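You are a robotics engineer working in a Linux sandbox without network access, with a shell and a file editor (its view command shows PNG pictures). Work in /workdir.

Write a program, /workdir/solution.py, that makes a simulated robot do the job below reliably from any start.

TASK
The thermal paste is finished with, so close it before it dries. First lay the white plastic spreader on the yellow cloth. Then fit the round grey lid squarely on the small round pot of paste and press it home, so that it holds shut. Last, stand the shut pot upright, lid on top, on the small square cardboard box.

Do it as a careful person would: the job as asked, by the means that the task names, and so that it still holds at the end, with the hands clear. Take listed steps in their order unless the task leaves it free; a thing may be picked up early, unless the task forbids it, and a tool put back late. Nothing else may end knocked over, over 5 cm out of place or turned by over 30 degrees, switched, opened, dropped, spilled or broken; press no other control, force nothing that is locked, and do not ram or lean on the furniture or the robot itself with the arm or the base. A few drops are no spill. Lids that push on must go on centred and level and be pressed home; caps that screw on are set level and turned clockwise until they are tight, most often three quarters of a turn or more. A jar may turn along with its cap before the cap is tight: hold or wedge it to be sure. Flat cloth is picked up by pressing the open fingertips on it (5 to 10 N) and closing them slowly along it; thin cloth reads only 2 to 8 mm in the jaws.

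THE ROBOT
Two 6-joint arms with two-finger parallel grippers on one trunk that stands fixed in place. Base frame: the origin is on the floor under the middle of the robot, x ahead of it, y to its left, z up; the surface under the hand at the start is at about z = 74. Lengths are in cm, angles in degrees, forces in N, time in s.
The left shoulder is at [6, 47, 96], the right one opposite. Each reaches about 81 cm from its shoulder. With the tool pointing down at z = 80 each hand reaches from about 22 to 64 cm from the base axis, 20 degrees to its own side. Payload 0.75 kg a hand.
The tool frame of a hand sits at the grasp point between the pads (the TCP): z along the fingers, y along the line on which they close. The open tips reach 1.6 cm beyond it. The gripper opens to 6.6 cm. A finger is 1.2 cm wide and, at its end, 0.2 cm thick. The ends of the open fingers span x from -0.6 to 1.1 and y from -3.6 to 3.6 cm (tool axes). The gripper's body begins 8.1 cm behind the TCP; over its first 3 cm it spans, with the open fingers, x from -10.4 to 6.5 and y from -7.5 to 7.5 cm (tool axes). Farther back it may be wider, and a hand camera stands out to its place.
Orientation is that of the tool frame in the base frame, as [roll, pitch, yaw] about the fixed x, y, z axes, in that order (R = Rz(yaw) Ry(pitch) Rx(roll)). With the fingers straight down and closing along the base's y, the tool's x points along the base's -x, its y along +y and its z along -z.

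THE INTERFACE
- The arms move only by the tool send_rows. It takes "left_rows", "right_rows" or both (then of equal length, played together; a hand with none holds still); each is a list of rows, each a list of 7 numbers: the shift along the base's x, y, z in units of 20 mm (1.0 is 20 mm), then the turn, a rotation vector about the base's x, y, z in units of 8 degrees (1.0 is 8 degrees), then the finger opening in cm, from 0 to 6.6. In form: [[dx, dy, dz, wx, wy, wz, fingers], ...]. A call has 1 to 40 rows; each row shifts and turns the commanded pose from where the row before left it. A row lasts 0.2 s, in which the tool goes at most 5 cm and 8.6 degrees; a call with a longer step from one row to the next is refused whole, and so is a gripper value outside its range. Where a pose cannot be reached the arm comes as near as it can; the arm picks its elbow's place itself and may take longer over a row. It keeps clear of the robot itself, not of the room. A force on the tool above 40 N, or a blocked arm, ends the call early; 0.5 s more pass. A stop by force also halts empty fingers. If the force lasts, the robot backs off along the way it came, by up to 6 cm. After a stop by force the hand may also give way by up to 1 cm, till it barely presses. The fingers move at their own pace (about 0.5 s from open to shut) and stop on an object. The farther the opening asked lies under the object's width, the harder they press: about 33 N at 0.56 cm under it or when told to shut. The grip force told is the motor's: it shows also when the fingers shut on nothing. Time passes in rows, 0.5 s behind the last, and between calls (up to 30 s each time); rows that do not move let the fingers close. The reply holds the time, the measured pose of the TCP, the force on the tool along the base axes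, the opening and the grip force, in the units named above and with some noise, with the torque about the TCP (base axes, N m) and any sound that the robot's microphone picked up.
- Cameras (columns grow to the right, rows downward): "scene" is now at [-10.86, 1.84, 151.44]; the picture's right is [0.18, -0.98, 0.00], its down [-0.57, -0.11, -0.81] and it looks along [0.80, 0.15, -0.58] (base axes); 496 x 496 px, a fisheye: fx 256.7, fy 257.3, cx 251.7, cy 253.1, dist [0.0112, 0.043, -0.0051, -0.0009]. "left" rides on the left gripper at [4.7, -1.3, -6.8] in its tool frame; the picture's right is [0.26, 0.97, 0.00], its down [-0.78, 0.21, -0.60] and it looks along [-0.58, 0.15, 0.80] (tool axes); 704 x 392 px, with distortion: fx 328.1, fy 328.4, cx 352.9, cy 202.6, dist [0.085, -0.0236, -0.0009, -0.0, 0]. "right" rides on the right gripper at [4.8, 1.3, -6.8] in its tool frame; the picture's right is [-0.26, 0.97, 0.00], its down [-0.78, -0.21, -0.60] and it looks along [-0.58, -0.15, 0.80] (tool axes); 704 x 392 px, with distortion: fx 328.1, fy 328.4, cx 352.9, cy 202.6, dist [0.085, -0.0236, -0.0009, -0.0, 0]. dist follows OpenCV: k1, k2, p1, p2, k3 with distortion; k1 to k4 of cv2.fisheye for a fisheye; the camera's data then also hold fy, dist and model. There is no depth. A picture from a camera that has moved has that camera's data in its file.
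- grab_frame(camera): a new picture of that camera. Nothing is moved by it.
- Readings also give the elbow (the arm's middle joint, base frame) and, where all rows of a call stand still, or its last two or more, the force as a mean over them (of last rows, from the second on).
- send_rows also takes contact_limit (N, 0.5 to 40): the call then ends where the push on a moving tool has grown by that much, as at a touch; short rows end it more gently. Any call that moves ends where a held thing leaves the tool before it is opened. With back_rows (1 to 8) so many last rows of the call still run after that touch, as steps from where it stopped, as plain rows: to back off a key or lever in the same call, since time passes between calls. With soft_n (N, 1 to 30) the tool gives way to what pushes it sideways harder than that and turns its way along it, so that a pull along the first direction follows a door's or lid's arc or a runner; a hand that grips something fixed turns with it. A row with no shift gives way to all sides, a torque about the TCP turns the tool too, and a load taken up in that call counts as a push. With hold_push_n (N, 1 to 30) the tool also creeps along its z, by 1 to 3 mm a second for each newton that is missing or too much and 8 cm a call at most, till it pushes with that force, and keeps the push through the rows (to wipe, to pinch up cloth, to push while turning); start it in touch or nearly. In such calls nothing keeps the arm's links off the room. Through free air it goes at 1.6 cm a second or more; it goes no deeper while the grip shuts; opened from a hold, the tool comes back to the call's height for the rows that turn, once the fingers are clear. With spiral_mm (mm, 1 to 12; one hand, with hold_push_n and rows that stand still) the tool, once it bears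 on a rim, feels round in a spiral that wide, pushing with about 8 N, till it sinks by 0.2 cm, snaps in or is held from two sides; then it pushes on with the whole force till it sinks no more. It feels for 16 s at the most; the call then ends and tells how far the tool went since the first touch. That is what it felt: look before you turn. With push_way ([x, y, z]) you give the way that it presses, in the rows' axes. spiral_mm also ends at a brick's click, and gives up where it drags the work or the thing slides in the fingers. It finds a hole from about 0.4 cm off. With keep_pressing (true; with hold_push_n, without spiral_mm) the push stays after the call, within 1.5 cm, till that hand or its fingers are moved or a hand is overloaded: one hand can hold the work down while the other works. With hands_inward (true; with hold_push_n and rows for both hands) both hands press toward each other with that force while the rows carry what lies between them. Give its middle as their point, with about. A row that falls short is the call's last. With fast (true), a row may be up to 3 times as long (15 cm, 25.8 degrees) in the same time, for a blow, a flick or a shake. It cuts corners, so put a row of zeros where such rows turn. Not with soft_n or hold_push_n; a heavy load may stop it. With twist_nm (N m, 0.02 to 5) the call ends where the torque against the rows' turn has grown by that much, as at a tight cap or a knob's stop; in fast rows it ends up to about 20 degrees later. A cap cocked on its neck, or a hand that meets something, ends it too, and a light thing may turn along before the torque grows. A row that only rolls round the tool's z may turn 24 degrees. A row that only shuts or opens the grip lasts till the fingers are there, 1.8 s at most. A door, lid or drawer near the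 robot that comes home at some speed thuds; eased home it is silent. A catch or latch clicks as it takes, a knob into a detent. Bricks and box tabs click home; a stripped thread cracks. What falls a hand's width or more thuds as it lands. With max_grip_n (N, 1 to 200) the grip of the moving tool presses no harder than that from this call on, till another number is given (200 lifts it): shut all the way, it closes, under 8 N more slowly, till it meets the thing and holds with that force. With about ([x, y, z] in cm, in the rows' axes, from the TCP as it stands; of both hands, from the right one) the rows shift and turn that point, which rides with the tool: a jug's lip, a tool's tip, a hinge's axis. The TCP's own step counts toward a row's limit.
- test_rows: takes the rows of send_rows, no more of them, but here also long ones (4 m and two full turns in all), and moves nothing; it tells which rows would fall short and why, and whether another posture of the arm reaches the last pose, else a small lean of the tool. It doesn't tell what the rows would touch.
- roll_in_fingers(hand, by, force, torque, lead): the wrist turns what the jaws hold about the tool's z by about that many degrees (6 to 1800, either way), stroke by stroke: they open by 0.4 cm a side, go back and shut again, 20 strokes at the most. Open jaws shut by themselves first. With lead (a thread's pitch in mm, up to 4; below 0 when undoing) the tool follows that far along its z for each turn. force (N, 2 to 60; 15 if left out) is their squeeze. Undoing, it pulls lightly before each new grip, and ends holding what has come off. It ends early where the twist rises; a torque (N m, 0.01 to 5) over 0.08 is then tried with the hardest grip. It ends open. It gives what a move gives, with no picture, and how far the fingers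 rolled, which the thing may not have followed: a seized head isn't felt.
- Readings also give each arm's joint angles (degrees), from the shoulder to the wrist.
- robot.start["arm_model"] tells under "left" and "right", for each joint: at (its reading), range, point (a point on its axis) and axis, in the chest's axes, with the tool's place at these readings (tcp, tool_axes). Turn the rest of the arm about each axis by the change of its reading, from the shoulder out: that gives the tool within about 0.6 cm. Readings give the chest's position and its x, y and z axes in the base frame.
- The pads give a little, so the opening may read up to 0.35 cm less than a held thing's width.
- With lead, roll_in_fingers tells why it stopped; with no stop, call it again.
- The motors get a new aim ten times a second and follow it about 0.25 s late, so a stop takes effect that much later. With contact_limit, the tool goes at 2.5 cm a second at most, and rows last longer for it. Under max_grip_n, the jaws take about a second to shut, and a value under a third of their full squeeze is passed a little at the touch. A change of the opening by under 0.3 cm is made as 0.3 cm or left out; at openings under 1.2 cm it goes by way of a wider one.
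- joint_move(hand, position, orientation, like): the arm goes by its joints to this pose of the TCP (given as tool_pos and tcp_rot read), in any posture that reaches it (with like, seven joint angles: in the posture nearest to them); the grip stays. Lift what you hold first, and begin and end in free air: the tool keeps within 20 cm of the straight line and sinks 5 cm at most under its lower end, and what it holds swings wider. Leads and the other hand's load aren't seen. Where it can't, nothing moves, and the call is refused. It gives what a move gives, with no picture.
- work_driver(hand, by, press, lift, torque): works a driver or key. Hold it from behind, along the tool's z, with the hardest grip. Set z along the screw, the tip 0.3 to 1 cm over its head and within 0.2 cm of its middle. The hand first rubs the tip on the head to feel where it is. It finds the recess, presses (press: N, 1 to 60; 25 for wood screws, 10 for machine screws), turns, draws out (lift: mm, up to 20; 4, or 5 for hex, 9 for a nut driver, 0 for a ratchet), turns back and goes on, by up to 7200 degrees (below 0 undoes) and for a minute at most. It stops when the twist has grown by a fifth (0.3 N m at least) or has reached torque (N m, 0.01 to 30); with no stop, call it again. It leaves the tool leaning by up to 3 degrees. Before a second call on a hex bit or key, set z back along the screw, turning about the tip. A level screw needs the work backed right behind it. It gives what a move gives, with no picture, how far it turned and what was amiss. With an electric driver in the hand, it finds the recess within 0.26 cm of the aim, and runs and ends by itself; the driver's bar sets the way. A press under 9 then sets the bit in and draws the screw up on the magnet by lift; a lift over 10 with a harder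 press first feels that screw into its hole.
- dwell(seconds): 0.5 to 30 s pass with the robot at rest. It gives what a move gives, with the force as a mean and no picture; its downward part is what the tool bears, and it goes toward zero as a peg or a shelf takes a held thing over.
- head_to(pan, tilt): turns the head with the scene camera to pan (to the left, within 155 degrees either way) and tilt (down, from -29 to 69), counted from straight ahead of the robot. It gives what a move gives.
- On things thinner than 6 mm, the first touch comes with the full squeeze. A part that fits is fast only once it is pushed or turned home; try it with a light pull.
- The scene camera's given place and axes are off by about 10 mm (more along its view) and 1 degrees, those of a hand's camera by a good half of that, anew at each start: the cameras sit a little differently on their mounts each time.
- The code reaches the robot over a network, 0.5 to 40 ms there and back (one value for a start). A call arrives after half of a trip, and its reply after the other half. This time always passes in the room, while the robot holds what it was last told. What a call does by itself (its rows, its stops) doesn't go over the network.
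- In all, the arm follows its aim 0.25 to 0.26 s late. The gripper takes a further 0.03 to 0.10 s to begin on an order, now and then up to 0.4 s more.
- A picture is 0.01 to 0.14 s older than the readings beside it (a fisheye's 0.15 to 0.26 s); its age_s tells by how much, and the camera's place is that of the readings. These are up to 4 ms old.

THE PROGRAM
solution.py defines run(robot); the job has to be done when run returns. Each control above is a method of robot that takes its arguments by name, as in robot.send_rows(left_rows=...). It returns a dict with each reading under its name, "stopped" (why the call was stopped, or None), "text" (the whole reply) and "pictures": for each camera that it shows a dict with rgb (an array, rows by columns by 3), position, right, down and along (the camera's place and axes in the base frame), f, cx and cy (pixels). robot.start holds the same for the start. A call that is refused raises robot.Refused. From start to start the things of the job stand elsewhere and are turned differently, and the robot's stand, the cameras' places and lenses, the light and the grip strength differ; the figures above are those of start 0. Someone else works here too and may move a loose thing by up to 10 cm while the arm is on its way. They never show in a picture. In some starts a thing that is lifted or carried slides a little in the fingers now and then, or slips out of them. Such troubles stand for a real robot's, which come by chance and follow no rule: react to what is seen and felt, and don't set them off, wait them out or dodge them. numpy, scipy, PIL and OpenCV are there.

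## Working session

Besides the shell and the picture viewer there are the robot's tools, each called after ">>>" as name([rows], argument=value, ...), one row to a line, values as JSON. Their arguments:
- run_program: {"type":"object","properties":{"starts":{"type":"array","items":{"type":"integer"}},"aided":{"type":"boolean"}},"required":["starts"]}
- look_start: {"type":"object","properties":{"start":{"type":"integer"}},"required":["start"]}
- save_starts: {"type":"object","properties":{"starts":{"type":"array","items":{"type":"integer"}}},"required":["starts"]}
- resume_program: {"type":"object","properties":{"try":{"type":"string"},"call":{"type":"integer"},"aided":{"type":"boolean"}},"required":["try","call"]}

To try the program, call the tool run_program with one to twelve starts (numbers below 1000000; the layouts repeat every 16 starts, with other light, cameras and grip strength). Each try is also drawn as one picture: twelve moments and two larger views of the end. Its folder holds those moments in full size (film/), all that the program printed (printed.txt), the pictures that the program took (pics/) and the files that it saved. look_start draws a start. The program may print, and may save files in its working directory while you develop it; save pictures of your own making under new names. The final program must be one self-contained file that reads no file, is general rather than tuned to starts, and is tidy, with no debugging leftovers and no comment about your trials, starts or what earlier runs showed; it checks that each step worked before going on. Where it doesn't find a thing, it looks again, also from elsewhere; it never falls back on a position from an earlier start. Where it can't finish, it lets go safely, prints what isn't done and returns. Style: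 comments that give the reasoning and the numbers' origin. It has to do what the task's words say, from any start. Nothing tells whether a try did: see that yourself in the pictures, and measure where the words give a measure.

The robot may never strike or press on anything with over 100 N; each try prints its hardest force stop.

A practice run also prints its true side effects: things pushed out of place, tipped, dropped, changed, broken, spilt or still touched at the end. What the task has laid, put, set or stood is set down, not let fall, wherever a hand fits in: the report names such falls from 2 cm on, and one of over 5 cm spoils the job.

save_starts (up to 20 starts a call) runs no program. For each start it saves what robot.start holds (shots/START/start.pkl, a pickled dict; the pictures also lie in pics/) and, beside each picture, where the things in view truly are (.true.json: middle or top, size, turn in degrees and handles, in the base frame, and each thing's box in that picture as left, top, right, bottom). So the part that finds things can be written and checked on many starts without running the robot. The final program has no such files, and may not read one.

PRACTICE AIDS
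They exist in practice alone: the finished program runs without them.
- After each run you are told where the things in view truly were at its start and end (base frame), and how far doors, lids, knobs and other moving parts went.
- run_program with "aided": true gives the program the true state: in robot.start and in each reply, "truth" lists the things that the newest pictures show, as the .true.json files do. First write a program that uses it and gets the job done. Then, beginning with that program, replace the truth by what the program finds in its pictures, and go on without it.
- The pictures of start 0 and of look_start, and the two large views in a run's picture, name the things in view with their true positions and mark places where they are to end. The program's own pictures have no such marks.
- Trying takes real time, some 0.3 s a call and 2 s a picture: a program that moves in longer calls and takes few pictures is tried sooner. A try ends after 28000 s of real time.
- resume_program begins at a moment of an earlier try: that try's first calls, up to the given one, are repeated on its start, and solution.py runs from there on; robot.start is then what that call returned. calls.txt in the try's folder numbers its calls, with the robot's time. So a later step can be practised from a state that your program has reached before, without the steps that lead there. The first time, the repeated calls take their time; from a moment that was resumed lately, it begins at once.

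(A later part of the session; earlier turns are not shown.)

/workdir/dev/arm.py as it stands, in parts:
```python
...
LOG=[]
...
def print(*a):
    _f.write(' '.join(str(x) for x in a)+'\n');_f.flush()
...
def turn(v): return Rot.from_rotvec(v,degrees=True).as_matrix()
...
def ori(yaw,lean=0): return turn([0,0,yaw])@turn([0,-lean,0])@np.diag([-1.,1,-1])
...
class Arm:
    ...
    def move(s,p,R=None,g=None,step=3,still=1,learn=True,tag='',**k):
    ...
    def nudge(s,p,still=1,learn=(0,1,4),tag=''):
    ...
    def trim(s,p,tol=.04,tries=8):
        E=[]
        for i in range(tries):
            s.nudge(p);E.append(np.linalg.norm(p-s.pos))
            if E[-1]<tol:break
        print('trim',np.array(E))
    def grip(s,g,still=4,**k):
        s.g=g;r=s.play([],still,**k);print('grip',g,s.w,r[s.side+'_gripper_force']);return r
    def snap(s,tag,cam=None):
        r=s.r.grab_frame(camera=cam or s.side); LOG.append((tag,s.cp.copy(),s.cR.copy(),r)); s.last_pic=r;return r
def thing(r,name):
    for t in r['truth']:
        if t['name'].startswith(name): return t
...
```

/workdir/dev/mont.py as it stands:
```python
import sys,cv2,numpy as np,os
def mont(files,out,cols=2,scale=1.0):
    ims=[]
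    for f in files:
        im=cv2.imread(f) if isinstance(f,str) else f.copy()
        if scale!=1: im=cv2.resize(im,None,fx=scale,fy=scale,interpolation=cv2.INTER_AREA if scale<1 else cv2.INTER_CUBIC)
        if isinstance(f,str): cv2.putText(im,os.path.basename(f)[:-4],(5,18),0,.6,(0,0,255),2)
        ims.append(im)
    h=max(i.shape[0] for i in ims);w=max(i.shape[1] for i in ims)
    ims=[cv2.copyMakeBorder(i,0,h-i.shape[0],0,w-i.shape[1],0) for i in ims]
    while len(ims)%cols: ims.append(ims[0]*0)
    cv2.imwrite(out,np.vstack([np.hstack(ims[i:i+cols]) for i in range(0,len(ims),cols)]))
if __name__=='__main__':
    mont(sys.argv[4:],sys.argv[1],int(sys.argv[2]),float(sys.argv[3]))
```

View /workdir/start0/pics/000_scene.png

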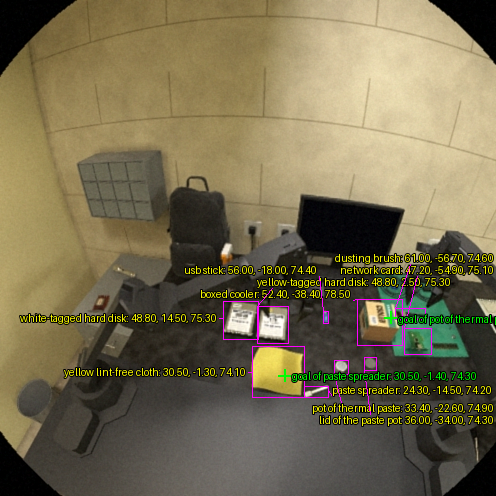

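```bash
cd /workdir; P=runs/007_start17/pics; python3 dev/mont.py pics/m.png 3 0.9 $P/007_right.png $P/010_right.png $P/012_right.png $P/014_right.png $P/019_right.png $P/021_right.png $P/024_right.png $P/027_right.png $P/030_right.png $P/032_right.png $P/036_right.png $P/038_right.png $P/040_right.png $P/044_right.png $P/046_right.png
```

```text
(no output)
```

View /workdir/pics/m.png

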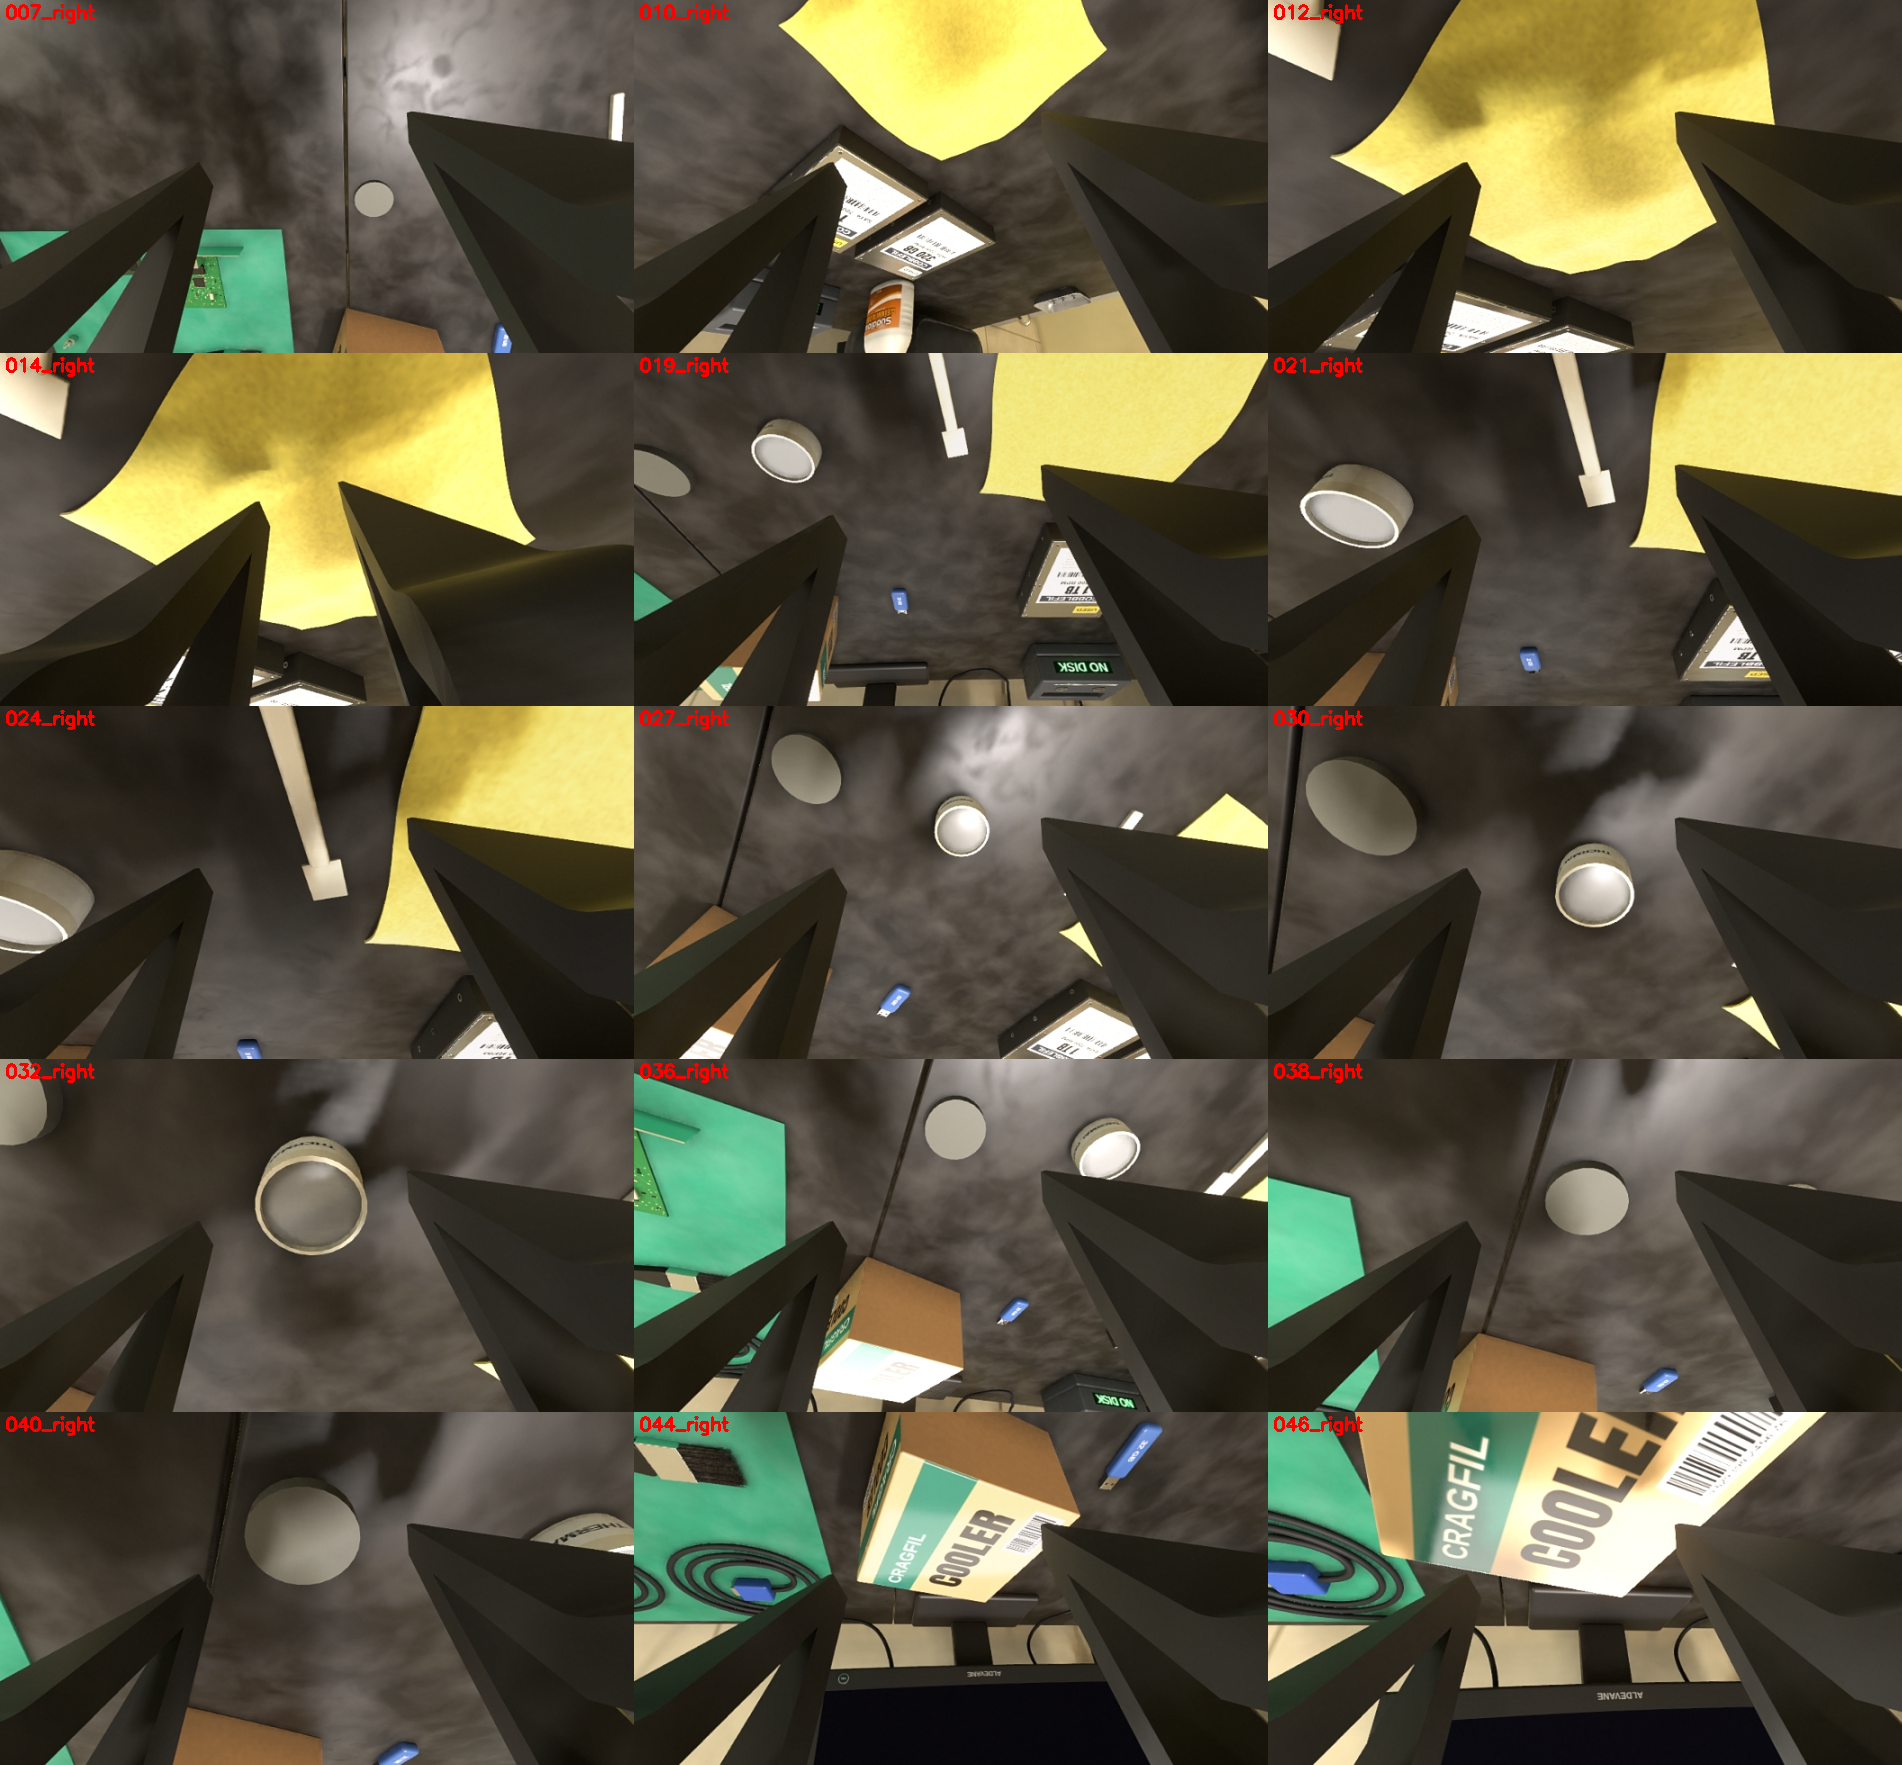

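```bash
cd /workdir; python3 - <<'E'
import cv2,sys
sys.path.insert(0,'dev')
from mont import mont
P='runs/007_start17/pics/';Q='runs/006_start5/pics/'
def crop(f,x,y,w=200,h=200,s=3): return cv2.resize(cv2.imread(f)[y:y+h,x:x+w],None,fx=s,fy=s,interpolation=cv2.INTER_CUBIC)
mont([crop(P+'032_right.png',245,60),crop(P+'040_right.png',240,40),crop(P+'024_right.png',240,30),crop(Q+'031_right.png',225,60,300,300,2),crop(Q+'062_right.png',225,60,300,300,2),crop(Q+'076_right.png',225,60,300,300,2),crop(Q+'084_right.png',225,0,300,300,2),crop(Q+'087_right.png',225,40,300,300,2),crop(P+'014_right.png',230,100)],'pics/m.png',3)
E
```

```text
(no output)
```

View /workdir/pics/m.png

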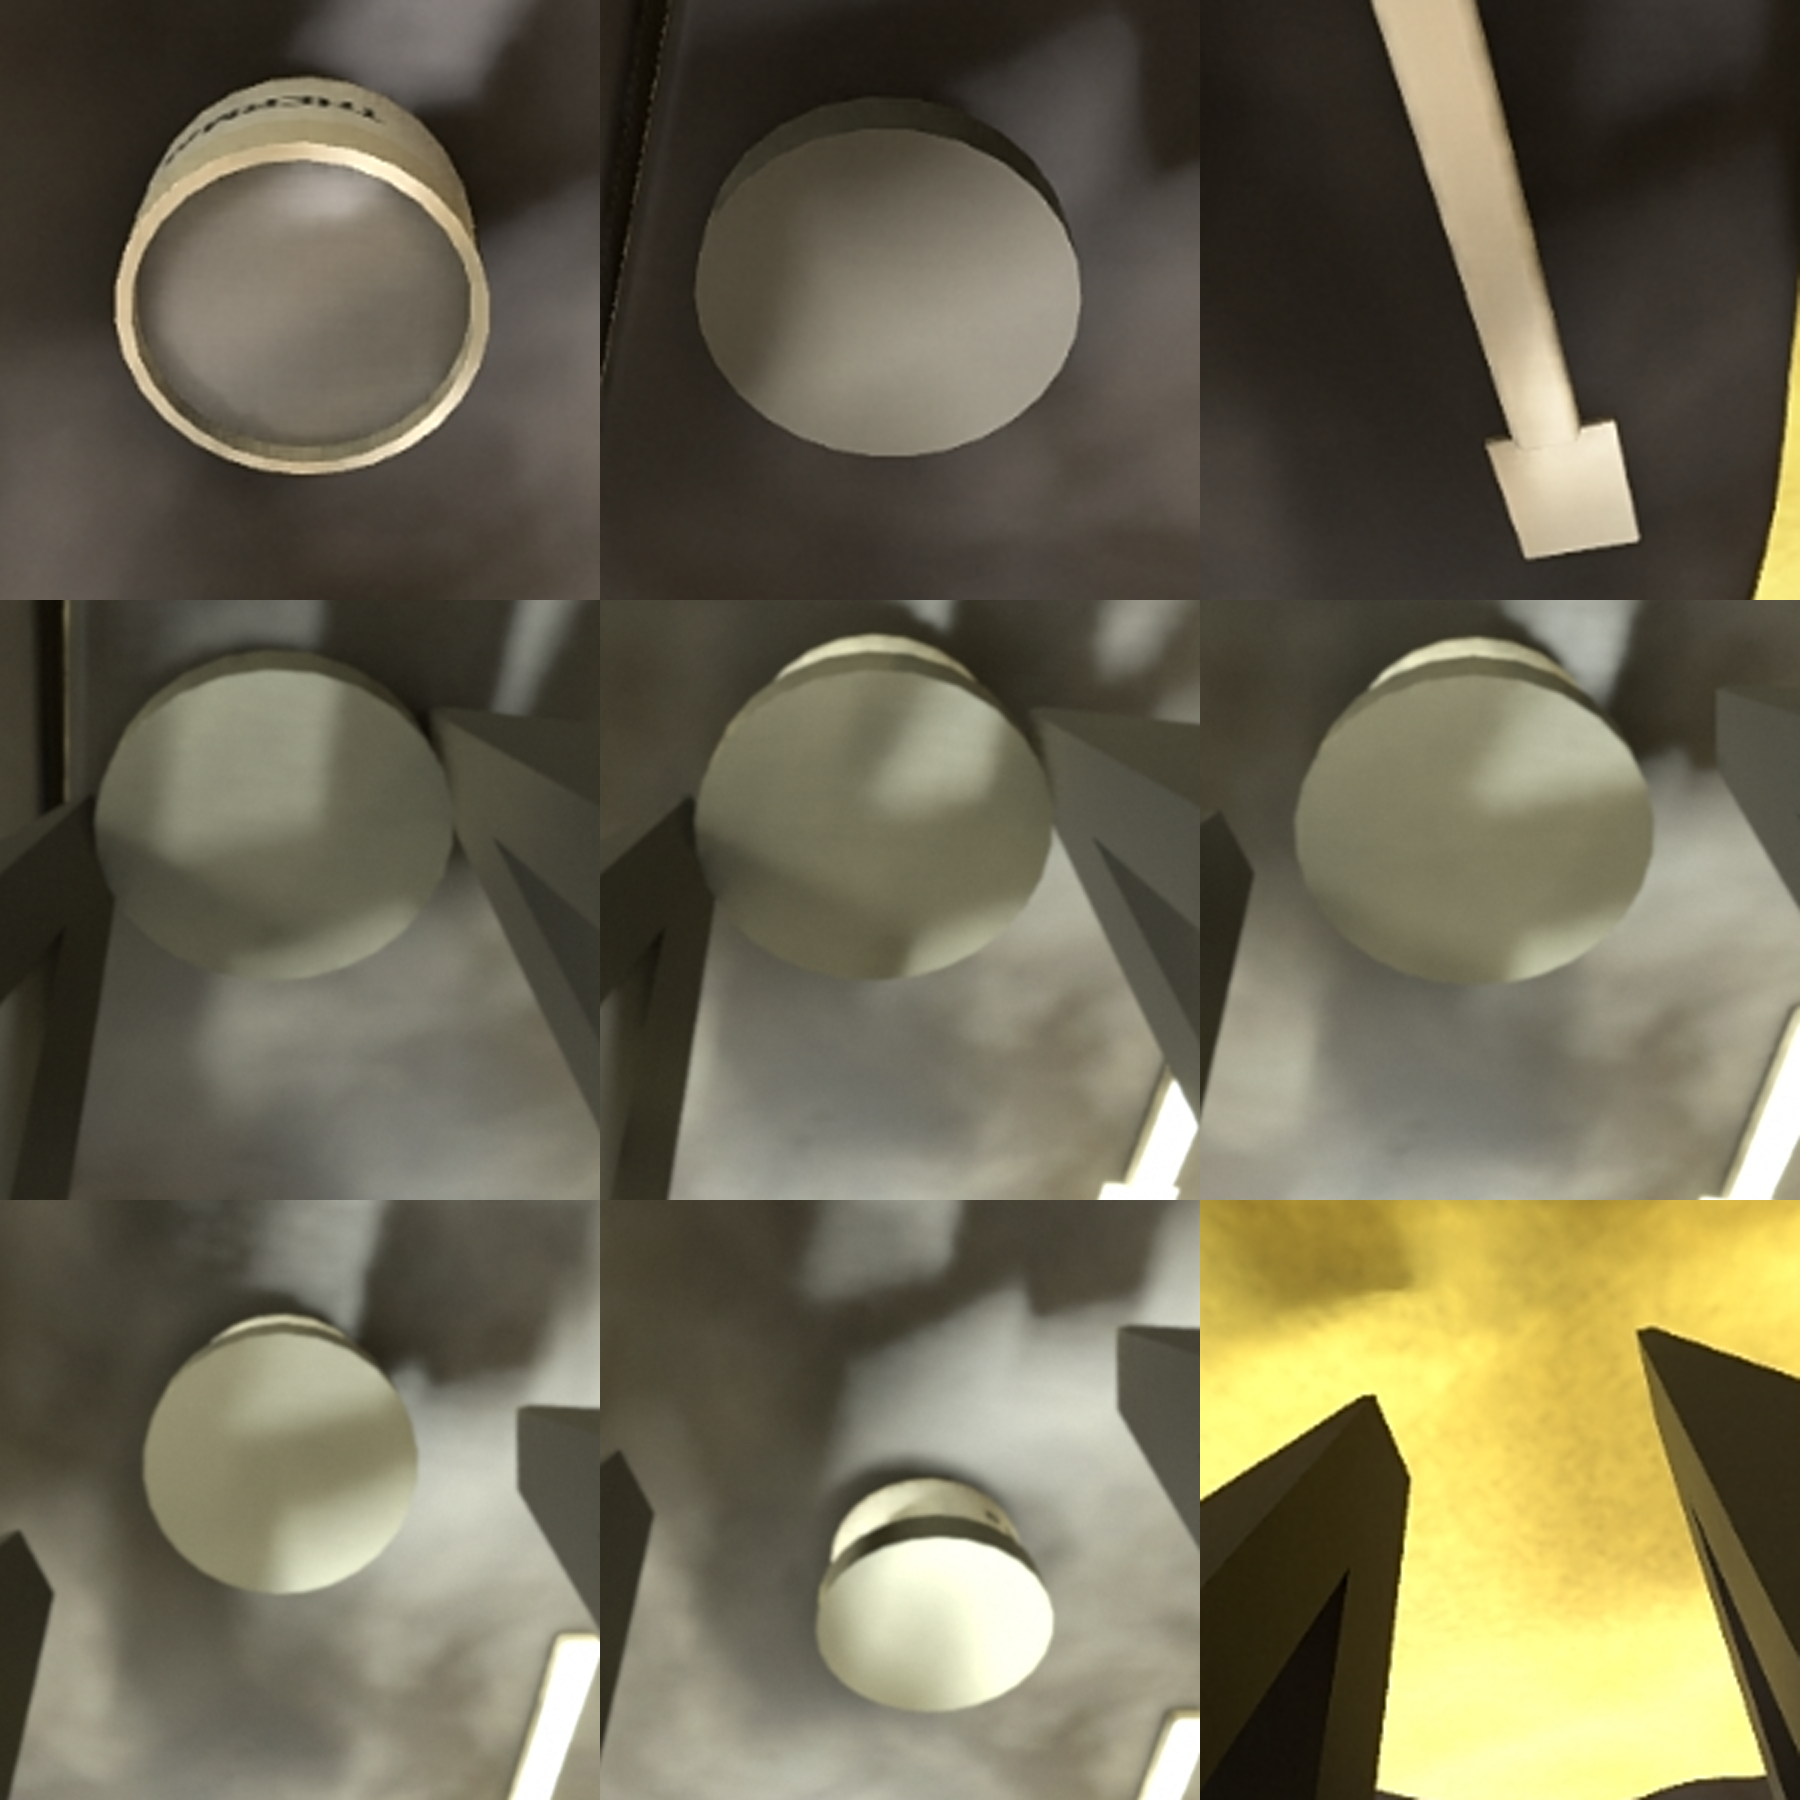

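```bash
cd /workdir; cat > dev/e6.py <<'E'
def az(p): return np.degrees(np.arctan2(p[1]+47,p[0]-6))
def tr(A,n):
    t=thing(A.last,n) ; return (t['centre'],t['tilt']) if t else None
def main(robot):
    A=Arm(robot,'right');B=Arm(robot,'left')
    T={n:np.array(thing(robot.start,n)['centre']) for n in ['paste spreader','pot of','lid of','boxed','yellow lint']}
    LOG.append(('start',None,None,robot.start))
    lid=T['lid of'];pot=T['pot of']
    B.move([28,38,105],ori(0))
    c=T['yellow lint'];a=az(c);u=turn([0,0,a])[:,0]
    A.move(np.r_[c[:2],90]-3*u,ori(a,15));A.move(np.r_[c[:2],79]-3.5*u,ori(a,15),still=3)
    for g in (6.6,4.4,2.0): A.grip(g,5);A.snap('tips')
    A.move(A.pos+[0,0,8],g=6.6)
    for nm,p in (('pot of',pot),('lid of',lid)):
      for y,ln,z,b in ((0,0,80,2),(0,0,86,4),(-60,0,80,2),(60,0,80,2),(120,0,80,2),(0,25,80,2),(0,-15,80,0)):
        y=y+az(p);u=turn([0,0,y])[:,0]
        if ln==25 and p[0]<30: continue
        A.move(np.r_[p[:2],z]-b*u,ori(y,ln),still=3);A.snap(nm)
    R=ori(az(pot))
    p0=np.r_[lid[:2],82];A.move(p0,R,g=5.8);A.trim(p0)
    p0[2]=76.5;A.move(p0,R);A.trim(p0);A.snap('lid of')
    for i in range(10):
        z=A.pos[2];A.nudge(np.r_[p0[:2],z-.25],learn=(0,4))
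        if A.F[2]>9:break
    A.nudge(A.pos+[0,0,.08],learn=())
    A.grip(0,6);print(tr(A,'lid'),A.pos);A.snap('gripped')
    A.move(A.pos+[0,0,4],R,step=1);print(tr(A,'lid'),A.pos,A.w);A.snap('held')
    D=[]
    for z in(79.5,78,77.2,76.7):
        c=np.array(tr(A,'lid')[0]);p=A.pos+np.r_[pot[:2],z]-c
        A.move(p,R,step=1.5)
        A.trim(p);print(tr(A,'lid'),A.pos);A.snap('over');D.append(A.pos-tr(A,'lid')[0])
    base=np.mean(D[1:],0)+np.r_[pot[:2],76.6];u=turn([0,0,az(pot)])
    for off in [(0,0),(0,.06),(0,.12),(0,.18),(0,.25),(0,-.06),(0,-.12),(0,-.18),(0,-.25),(.06,0),(.12,0),(.18,0),(.25,0),(-.06,0),(-.12,0),(-.18,0),(-.25,0)]:
        p=base+u@np.r_[off,0]
        A.trim(p+[0,0,.25],tol=.05);A.trim(p,tol=.04);S=[]
        for i in range(10):
            p[2]=A.pos[2]-.15
            A.nudge(p,learn=(0,4));S.append(np.r_[(A.pos-base)@u,A.F[2]])
            if A.F[2]>9:break
        print('off',off,'last',S[-3:],tr(A,'lid'),tr(A,'pot'))
    print('CALLS',len(LOG),base)
E
cat dev/arm.py dev/e6.py > solution.py
```

```text
(no output)
```

>>> run_program(starts=[6,9], aided=true)

```text
start 6: the program ran to its end; ended at 388 s after 392 calls; force stops 0; side effects: paste lid is still touched; picture: runs/009_start6/film.png
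truly, at the start (base frame, cm): paste spreader middle [38.3, -10.6, 74.2], turned 172.0 degrees; yellow lint-free cloth middle [35.5, 3.7, 74.1], its own corners [[27.3, -4.6, 74.1], [42.7, -4.5, 74.1], [43.2, 11.0, 74.1], [27.8, 10.9, 74.1]], 100% lying open; pot of thermal paste middle [32.9, -16.3, 74.9], turned 39.0 degrees; boxed cooler middle [53.7, -23.7, 78.5], turned 18.0 degrees; lid of the paste pot middle [41.0, -29.0, 74.3], turned 0.0 degrees; yellow-tagged hard disk middle [53.8, 7.5, 75.3], turned 90.0 degrees; white-tagged hard disk middle [53.8, 19.5, 75.3], turned 90.0 degrees; network card middle [52.2, -49.9, 75.1], turned 0.0 degrees; dusting brush middle [66.0, -51.7, 74.6], turned 90.0 degrees; usb stick middle [61.0, -13.0, 74.4], turned 0.0 degrees; eight gigabyte memory module middle [50.0, -65.0, 74.4], turned 0.0 degrees; bottle of cleaning alcohol middle [69.0, 28.0, 85.2], turned 0.0 degrees; green antistatic mat top [61.0, -53.0, 74.2], turned 0.0 degrees
truly, at the end (base frame, cm): paste spreader middle [38.3, -10.6, 74.2], turned 172.0 degrees; yellow lint-free cloth middle [35.5, 3.7, 74.1], its own corners [[27.3, -4.6, 74.1], [42.7, -4.5, 74.1], [43.2, 11.0, 74.1], [27.8, 10.9, 74.1]], 100% lying open; boxed cooler middle [53.7, -23.7, 78.5], turned 18.0 degrees; lid of the paste pot middle [32.3, -15.7, 76.0], turned -9.0 degrees; yellow-tagged hard disk middle [53.8, 7.5, 75.3], turned 90.0 degrees; network card middle [52.2, -49.9, 75.1], turned 0.0 degrees; case screw middle [49.0, 51.9, 74.8], turned 0.0 degrees; case screw middle [49.0, 54.2, 74.8], turned 51.0 degrees; white-tagged hard disk middle [53.8, 19.5, 75.3], turned 90.0 degrees; case screw middle [51.0, 52.1, 74.8], turned 17.0 degrees; screw dish middle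 [51.0, 53.0, 74.9], turned 0.0 degrees; bottle of cleaning alcohol trigger middle [65.9, 28.0, 92.0], turned to -0.0 degrees (shut 0.0, open 20.0); case screw middle [51.0, 54.0, 74.8], turned 68.0 degrees; case screw middle [53.0, 51.9, 74.8], turned 34.0 degrees; case screw middle [53.0, 54.2, 74.8], turned 85.0 degrees
truly, parts that move: bottle of cleaning alcohol trigger turns from 0 (shut) to 20 (open) degrees: -0 at the start, -0 to -0 on the way, -0 at the end

start 9: the program ran to its end; ended at 402 s after 417 calls; force stops 0; side effects: paste pot is still touched; paste lid is still touched; picture: runs/009_start9/film.png
truly, at the start (base frame, cm): paste spreader middle [45.8, -14.2, 74.2], turned 54.0 degrees; yellow lint-free cloth middle [40.5, 3.7, 74.1], its own corners [[32.3, -4.6, 74.1], [47.7, -4.5, 74.1], [48.2, 11.0, 74.1], [32.8, 10.9, 74.1]], 100% lying open; pot of thermal paste middle [37.6, -26.3, 74.9], turned 172.0 degrees; boxed cooler middle [70.9, -30.5, 78.5], turned 93.0 degrees; lid of the paste pot middle [46.0, -29.0, 74.3], turned 0.0 degrees; network card middle [57.2, -49.9, 75.1], turned 0.0 degrees; usb stick middle [66.0, -13.0, 74.4], turned 0.0 degrees; yellow-tagged hard disk middle [58.8, 7.5, 75.3], turned 90.0 degrees; dusting brush middle [71.0, -51.7, 74.6], turned 90.0 degrees; white-tagged hard disk middle [58.8, 19.5, 75.3], turned 90.0 degrees
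truly, at the end (base frame, cm): paste spreader middle [45.8, -14.2, 74.2], turned 54.0 degrees; yellow lint-free cloth middle [40.5, 3.7, 74.1], its own corners [[32.3, -4.6, 74.1], [47.7, -4.5, 74.1], [48.2, 11.0, 74.1], [32.8, 10.9, 74.1]], 100% lying open; pot of thermal paste middle [38.1, -27.1, 74.9], turned 174.0 degrees; boxed cooler middle [70.9, -30.5, 78.5], turned 93.0 degrees; lid of the paste pot middle [38.3, -26.7, 77.4], turned -12.0 degrees; network card middle [57.2, -49.9, 75.1], turned 0.0 degrees; usb stick middle [66.0, -13.0, 74.4], turned 0.0 degrees; yellow-tagged hard disk middle [58.8, 7.5, 75.3], turned 90.0 degrees; dusting brush middle [71.0, -51.7, 74.6], turned 90.0 degrees; eight gigabyte memory module middle [55.0, -65.0, 74.4], turned 0.0 degrees; screw dish middle [56.0, 53.0, 74.9], turned 0.0 degrees
truly, parts that move: bottle of cleaning alcohol trigger turns from 0 (shut) to 20 (open) degrees: -0 at the start, -0 to -0 on the way, -0 at the end
```

```bash
cd /workdir; ls runs; cat runs/009_start6/dbg.txt | cut -c1-220; echo; cat runs/009_start9/dbg.txt | cut -c1-220
```

```text
002_start2
003_start5
004_start5
005_start5
006_start5
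007_start16
007_start17
009_start6
009_start9
grip 6.6 6.6 0.1
grip 4.4 4.41 0.0
grip 2.0 2.01 0.0
trim [0.1  0.11 0.05 0.04]
trim [0.11 0.09 0.16 0.14 0.12 0.09 0.06 0.04]
grip 0 4.17 32.7
([40.9, -28.9, 74.4], 0) [ 40.94 -28.81  75.9 ]
([41.0, -28.7, 78.5], 2) [ 41.   -28.56  79.99] 4.17
trim [0.21 0.08 0.11 0.15 0.23 0.14 0.12 0.06]
([33.2, -16.4, 79.5], 5) [ 32.95 -16.13  81.01]
trim [0.07 0.04]
([32.8, -16.2, 78.0], 3) [ 32.68 -16.03  79.53]
trim [0.1  0.07 0.09 0.06 0.08 0.1  0.15 0.09]
([32.9, -16.2, 77.2], 1) [ 32.78 -16.05  78.76]
trim [0.08 0.17 0.08 0.01]
([32.9, -16.3, 76.7], 2) [ 32.79 -16.15  78.26]
trim [0.06 0.04]
trim [0.05 0.04 0.05 0.03]
off (0, 0) last [array([-0.06,  0.02, -0.31,  7.3 ]), array([-0.08,  0.  , -0.59,  6.2 ]), array([ 0.  ,  0.02, -0.62,  9.5 ])] ([32.9, -16.3, 76.0], 2) ([32.9, -16.4, 74.9], 0)
trim [0.13 0.14 0.1  0.07 0.11 0.12 0.12 0.03]
trim [0.03]
off (0, 0.06) last [array([ 0.05,  0.04, -0.43,  7.3 ]), array([ 0.  ,  0.03, -0.58,  5.6 ]), array([ 0.02,  0.04, -0.6 ,  7.5 ])] ([32.9, -16.3, 76.0], 2) ([32.9, -16.3, 74.9], 0)
trim [0.04]
trim [0.1  0.08 0.06 0.06 0.08 0.14 0.14 0.07]
off (0, 0.12) last [array([ 0.12,  0.11, -0.63,  7.6 ]), array([-0.06,  0.11, -0.6 ,  5.2 ]), array([ 0.07,  0.17, -0.62,  9.8 ])] ([32.8, -16.2, 76.0], 2) ([32.8, -16.2, 75.0], 1)
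trim [0.11 0.1  0.04]
trim [0.1  0.1  0.07 0.06 0.05 0.06 0.04 0.02]
off (0, 0.18) last [array([ 0.05,  0.19, -0.61,  5.9 ]), array([ 0.05,  0.19, -0.62,  6.9 ]), array([ 0.06,  0.18, -0.62,  5.4 ])] ([32.8, -16.2, 76.0], 1) ([32.8, -16.2, 74.9], 0)
trim [0.13 0.1  0.13 0.12 0.18 0.11 0.13 0.03]
trim [0.12 0.02]
off (0, 0.25) last [array([ 0.11,  0.25, -0.43,  7.1 ]), array([ 0.11,  0.25, -0.43,  7.3 ]), array([-0.08,  0.2 , -0.52,  3.5 ])] ([32.7, -16.3, 76.1], 2) ([32.7, -16.2, 74.9], 0)
trim [0.03]
trim [0.18 0.06 0.11 0.07 0.08 0.05 0.05 0.07]
off (0, -0.06) last [array([ 0.1 , -0.04, -0.42,  9.  ]), array([-0.01, -0.07, -0.41,  6.2 ]), array([ 0.22, -0.07, -0.42,  9.3 ])] ([33.0, -16.2, 76.2], 1) ([32.7, -16.2, 74.9], 0)
trim [0.09 0.07 0.05]
trim [0.08 0.08 0.18 0.11 0.1  0.1  0.04]
off (0, -0.12) last [array([-0.07, -0.13, -0.11,  5.8 ]), array([-0.04, -0.13, -0.16,  6.9 ]), array([ 0.16, -0.13, -0.16,  9.8 ])] ([33.0, -16.4, 76.2], 1) ([32.7, -16.3, 74.9], 0)
trim [0.1  0.06 0.05]
trim [0.07 0.05 0.04]
off (0, -0.18) last [array([ 0.07, -0.18, -0.16,  7.4 ]), array([ 0.08, -0.19, -0.16,  8.02]), array([ 0.08, -0.19, -0.16,  7.8 ])] ([33.0, -16.5, 76.2], 2) ([32.7, -16.4, 74.9], 0)
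trim [0.06 0.14 0.05 0.03]
trim [0.04]
off (0, -0.25) last [array([ 0.08, -0.25, -0.17,  5.3 ]), array([ 0.08, -0.25, -0.17,  8.5 ]), array([ 0.08, -0.26, -0.17,  8.24])] ([33.0, -16.5, 76.2], 2) ([32.7, -16.4, 74.9], 0)
trim [0.13 0.08 0.02]
trim [0.09 0.03]
off (0.06, 0) last [array([ 0.04, -0.  , -0.34,  7.  ]), array([ 0.05, -0.01, -0.35,  6.8 ]), array([ 0.08, -0.01, -0.37,  9.1 ])] ([32.8, -16.3, 76.0], 2) ([32.8, -16.4, 74.9], 0)
trim [0.11 0.05]
trim [0.21 0.16 0.14 0.05 0.03]
off (0.12, 0) last [array([ 0.1 , -0.02, -0.22,  5.2 ]), array([ 0.13, -0.01, -0.33,  6.  ]), array([ 0.18, -0.01, -0.34,  9.1 ])] ([32.9, -16.3, 76.0], 2) ([32.9, -16.3, 74.9], 0)
trim [0.09 0.01]
trim [0.08 0.07 0.05 0.1  0.11 0.12 0.1  0.09]
off (0.18, 0) last [array([ 0.24,  0.  , -0.33,  6.4 ]), array([ 0.25,  0.01, -0.34,  7.2 ]), array([ 0.25,  0.01, -0.34,  9.1 ])] ([32.9, -16.2, 76.0], 2) ([32.9, -16.2, 74.9], 0)
trim [0.12 0.15 0.09 0.02]
trim [0.14 0.11 0.07 0.06 0.07 0.06 0.05 0.07]
off (0.25, 0) last [array([ 0.44,  0.02, -0.33,  8.5 ]), array([ 0.41,  0.03, -0.33,  6.9 ]), array([ 0.28,  0.  , -0.32,  4.9 ])] ([32.9, -16.1, 76.0], 3) ([32.9, -16.1, 74.9], 0)
trim [0.17 0.05 0.14 0.1  0.07 0.12 0.07 0.07]
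trim [0.09 0.07 0.09 0.08 0.05 0.04 0.1  0.08]
off (-0.06, 0) last [array([-0.  , -0.01, -0.1 ,  8.1 ]), array([ 0.01, -0.  , -0.1 ,  8.1 ]), array([ 0.01,  0.  , -0.11,  8.5 ])] ([32.7, -16.3, 76.2], 4) ([32.5, -16.5, 74.9], 0)
trim [0.16 0.05]
STOP stopped in row 2 (right hand): the held thing left the tool; the commanded pose is now the measured one
trim [0.15 0.06 0.11 0.06 0.15 0.07 0.21 0.12]
off (-0.12, 0) last [array([ 0.17, -0.03, -0.09, 10.3 ])] ([32.3, -15.7, 76.0], 0) ([32.2, -15.8, 74.9], 0)
trim [0.27 0.6  0.35 0.35 0.4  0.54 0.55 0.47]
trim [0.4  0.3  0.23 0.4  0.4  0.36 0.35 0.42]
off (-0.18, 0) last [array([ 0.1 , -0.04,  1.12,  2.  ]), array([ 0.05, -0.03,  1.31,  1.9 ]), array([ 0.15, -0.03,  1.44,  3.3 ])] ([32.3, -15.7, 76.0], 0) ([32.3, -15.7, 74.9], 0)
trim [0.54 0.43 0.47 0.38 0.49 0.28 0.43 0.4 ]
trim [0.34 0.33 0.29 0.37 0.33 0.3  0.31 0.39]
off (-0.25, 0) last [array([ 0.09, -0.04, -0.26,  7.1 ]), array([ 0.08, -0.04, -0.25,  4.8 ]), array([ 0.04, -0.03, -0.25,  4.7 ])] ([32.3, -15.7, 76.0], 0) ([32.3, -15.7, 74.9], 0)
CALLS 393 [ 32.78 -16.14  78.15]

grip 6.6 6.6 0.1
grip 4.4 4.39 0.1
grip 2.0 2.0 0.1
trim [0.08 0.05 0.09 0.2  0.15 0.1  0.12 0.12]
trim [0.18 0.1  0.05 0.05 0.05 0.08 0.14 0.16]
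grip 0 4.12 33.2
([46.1, -28.9, 74.5], 0) [ 45.96 -29.02  76.04]
([46.1, -28.7, 78.8], 1) [ 46.   -28.79  80.29] 4.12
trim [0.21 0.1  0.04]
([37.6, -26.3, 79.4], 1) [ 37.5  -26.42  80.97]
trim [0.2  0.17 0.04 0.04 0.04 0.17 0.12 0.21]
([37.4, -26.3, 78.0], 2) [ 37.3  -26.47  79.52]
trim [0.06 0.04 0.05 0.05 0.02]
([37.6, -26.3, 77.2], 1) [ 37.51 -26.46  78.7 ]
trim [0.13 0.06 0.05 0.04 0.04]
([37.6, -26.3, 76.7], 1) [ 37.48 -26.47  78.22]
trim [0.05]
trim [0.07 0.08 0.16 0.06 0.03]
off (0, 0) last [array([ 0.08,  0.03, -0.13,  6.  ]), array([-0.01, -0.1 , -0.36,  5.6 ]), array([-0.02, -0.09, -0.37,  9.9 ])] ([37.6, -26.4, 76.2], 1) ([37.6, -26.3, 74.9], 0)
trim [0.22 0.18 0.17 0.14 0.11 0.06 0.04]
trim [0.06 0.02]
off (0, 0.06) last [array([ 0.1 ,  0.05, -0.36,  6.  ]), array([ 0.08,  0.05, -0.36,  5.9 ]), array([ 0.08,  0.05, -0.37,  5.8 ])] ([37.6, -26.2, 76.2], 1) ([37.6, -26.3, 74.9], 0)
trim [0.15 0.21 0.04]
trim [0.15 0.13 0.11 0.06 0.09 0.09 0.06 0.05]
off (0, 0.12) last [array([-0.03,  0.13, -0.14,  4.2 ]), array([-0.11,  0.17, -0.31,  5.8 ]), array([ 0.02,  0.16, -0.33,  9.5 ])] ([37.5, -26.2, 76.2], 1) ([37.6, -26.3, 74.9], 0)
trim [0.2  0.07 0.12 0.11 0.09 0.15 0.03]
trim [0.08 0.06 0.13 0.07 0.13 0.11 0.15 0.09]
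off (0, 0.18) last [array([-0.01,  0.16, -0.24,  6.4 ]), array([ 0.07,  0.17, -0.31, 10.  ])] ([37.6, -26.1, 76.3], 2) ([37.6, -26.3, 74.9], 0)
trim [0.21 0.13 0.05]
trim [0.01]
off (0, 0.25) last [array([ 0.08,  0.24, -0.29,  6.3 ]), array([ 0.09,  0.24, -0.3 ,  8.4 ]), array([ 0.12,  0.24, -0.31,  9.6 ])] ([37.6, -26.0, 76.3], 2) ([37.5, -26.3, 74.9], 0)
trim [0.22 0.09 0.24 0.15 0.15 0.07 0.05 0.02]
trim [0.18 0.07 0.13 0.08 0.09 0.09 0.09 0.08]
off (0, -0.06) last [array([ 0.14, -0.07, -0.32,  8.6 ]), array([ 0.  , -0.08, -0.31,  7.6 ]), array([-0.  , -0.03, -0.31,  9.5 ])] ([37.6, -26.3, 76.3], 2) ([37.4, -26.5, 74.9], 0)
trim [0.12 0.17 0.11 0.07 0.21 0.31 0.09 0.11]
trim [0.09 0.06 0.05 0.15 0.1  0.04 0.17 0.06]
off (0, -0.12) last [array([-0.03, -0.05, -0.31,  5.  ]), array([-0.02, -0.07, -0.31,  7.4 ]), array([ 0.09, -0.11, -0.3 , 10.6 ])] ([37.7, -26.3, 76.3], 2) ([37.5, -26.4, 74.9], 0)
trim [0.07 0.09 0.06 0.04]
trim [0.2  0.08 0.13 0.11 0.08 0.04 0.14 0.07]
off (0, -0.18) last [array([-0.09, -0.18, -0.23,  4.5 ]), array([-0.1 , -0.14, -0.43,  4.2 ]), array([-0.08, -0.15, -0.57,  9.1 ])] ([37.6, -26.5, 76.0], 2) ([37.6, -26.5, 74.9], 0)
trim [0.16 0.1  0.1  0.01]
trim [0.14 0.07 0.05 0.06 0.16 0.09 0.06 0.03]
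off (0, -0.25) last [array([ 0.08, -0.26, -0.32,  8.5 ]), array([ 0.08, -0.26, -0.32,  7.6 ]), array([ 0.07, -0.26, -0.32,  8.56])] ([37.8, -26.4, 76.3], 2) ([37.5, -26.6, 74.9], 0)
trim [0.21 0.16 0.07 0.16 0.13 0.31 0.16 0.08]
trim [0.2  0.1  0.07 0.08 0.06 0.19 0.11 0.16]
off (0.06, 0) last [array([ 0.12,  0.01, -0.31,  7.6 ]), array([ 0.13,  0.01, -0.31,  8.3 ]), array([ 0.15,  0.  , -0.32,  8.  ])] ([37.7, -26.2, 76.3], 2) ([37.5, -26.6, 74.9], 0)
trim [0.18 0.19 0.13 0.1  0.07 0.37 0.2  0.07]
trim [0.06 0.05 0.04]
off (0.12, 0) last [array([ 0.2 , -0.04, -0.33,  8.6 ]), array([ 0.2 , -0.03, -0.33,  8.5 ]), array([ 0.21, -0.02, -0.33,  8.2 ])] ([37.8, -26.2, 76.3], 2) ([37.5, -26.6, 74.9], 0)
trim [0.13 0.08 0.07 0.03]
trim [0.05 0.14 0.18 0.09 0.06 0.15 0.1  0.1 ]
off (0.18, 0) last [array([ 0.14, -0.05, -0.2 ,  5.7 ]), array([ 0.11,  0.01, -0.34,  6.4 ]), array([ 0.2 , -0.01, -0.37,  9.7 ])] ([37.8, -26.2, 76.2], 1) ([37.5, -26.6, 74.9], 0)
trim [0.19 0.21 0.2  0.06 0.09 0.18 0.12 0.16]
trim [0.19 0.05 0.16 0.08 0.13 0.07 0.05 0.08]
off (0.25, 0) last [array([ 0.26, -0.05, -0.34,  8.6 ]), array([ 0.27, -0.05, -0.34,  8.2 ]), array([ 0.48, -0.02, -0.34, 10.2 ])] ([38.1, -26.1, 76.3], 2) ([37.7, -26.5, 74.9], 0)
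trim [0.18 0.16 0.07 0.02]
trim [0.06 0.17 0.07 0.08 0.08 0.07 0.08 0.15]
off (-0.06, 0) last [array([ 0.  , -0.  , -0.36,  8.3 ]), array([-0.02, -0.02, -0.36,  6.6 ]), array([ 0.05, -0.04, -0.35,  9.1 ])] ([37.7, -26.4, 76.2], 3) ([37.5, -26.6, 74.9], 0)
trim [0.25 0.16 0.07 0.19 0.19 0.19 0.19 0.15]
trim [0.08 0.08 0.05 0.05 0.08 0.03]
off (-0.12, 0) last [array([ 0.01, -0.2 , -0.12,  7.4 ]), array([-0.02, -0.16, -0.13,  6.7 ]), array([-0.01, -0.15, -0.12,  6.6 ])] ([37.8, -26.6, 76.5], 10) ([37.6, -26.8, 74.9], 0)
trim [0.19 0.12 0.22 0.19 0.16 0.2  0.37 0.13]
trim [0.14 0.19 0.08 0.1  0.23 0.23 0.04]
off (-0.18, 0) last [array([-0.18, -0.09, -0.43,  6.  ]), array([-0.12, -0.1 , -0.44,  8.3 ]), array([-0.07, -0.03, -0.47,  9.3 ])] ([37.8, -26.7, 76.2], 19) ([37.9, -26.9, 74.9], 0)
trim [0.25 0.14 0.13 0.24 0.25 0.27 0.24 0.33]
trim [0.48 0.49 0.55 0.61 0.56 0.61 0.61 0.62]
off (-0.25, 0) last [array([ 0.2 , -0.08,  0.43, 21.1 ])] ([38.3, -26.7, 77.4], 36) ([38.1, -27.1, 74.9], 0)
CALLS 418 [ 37.5  -26.47  78.11]
```

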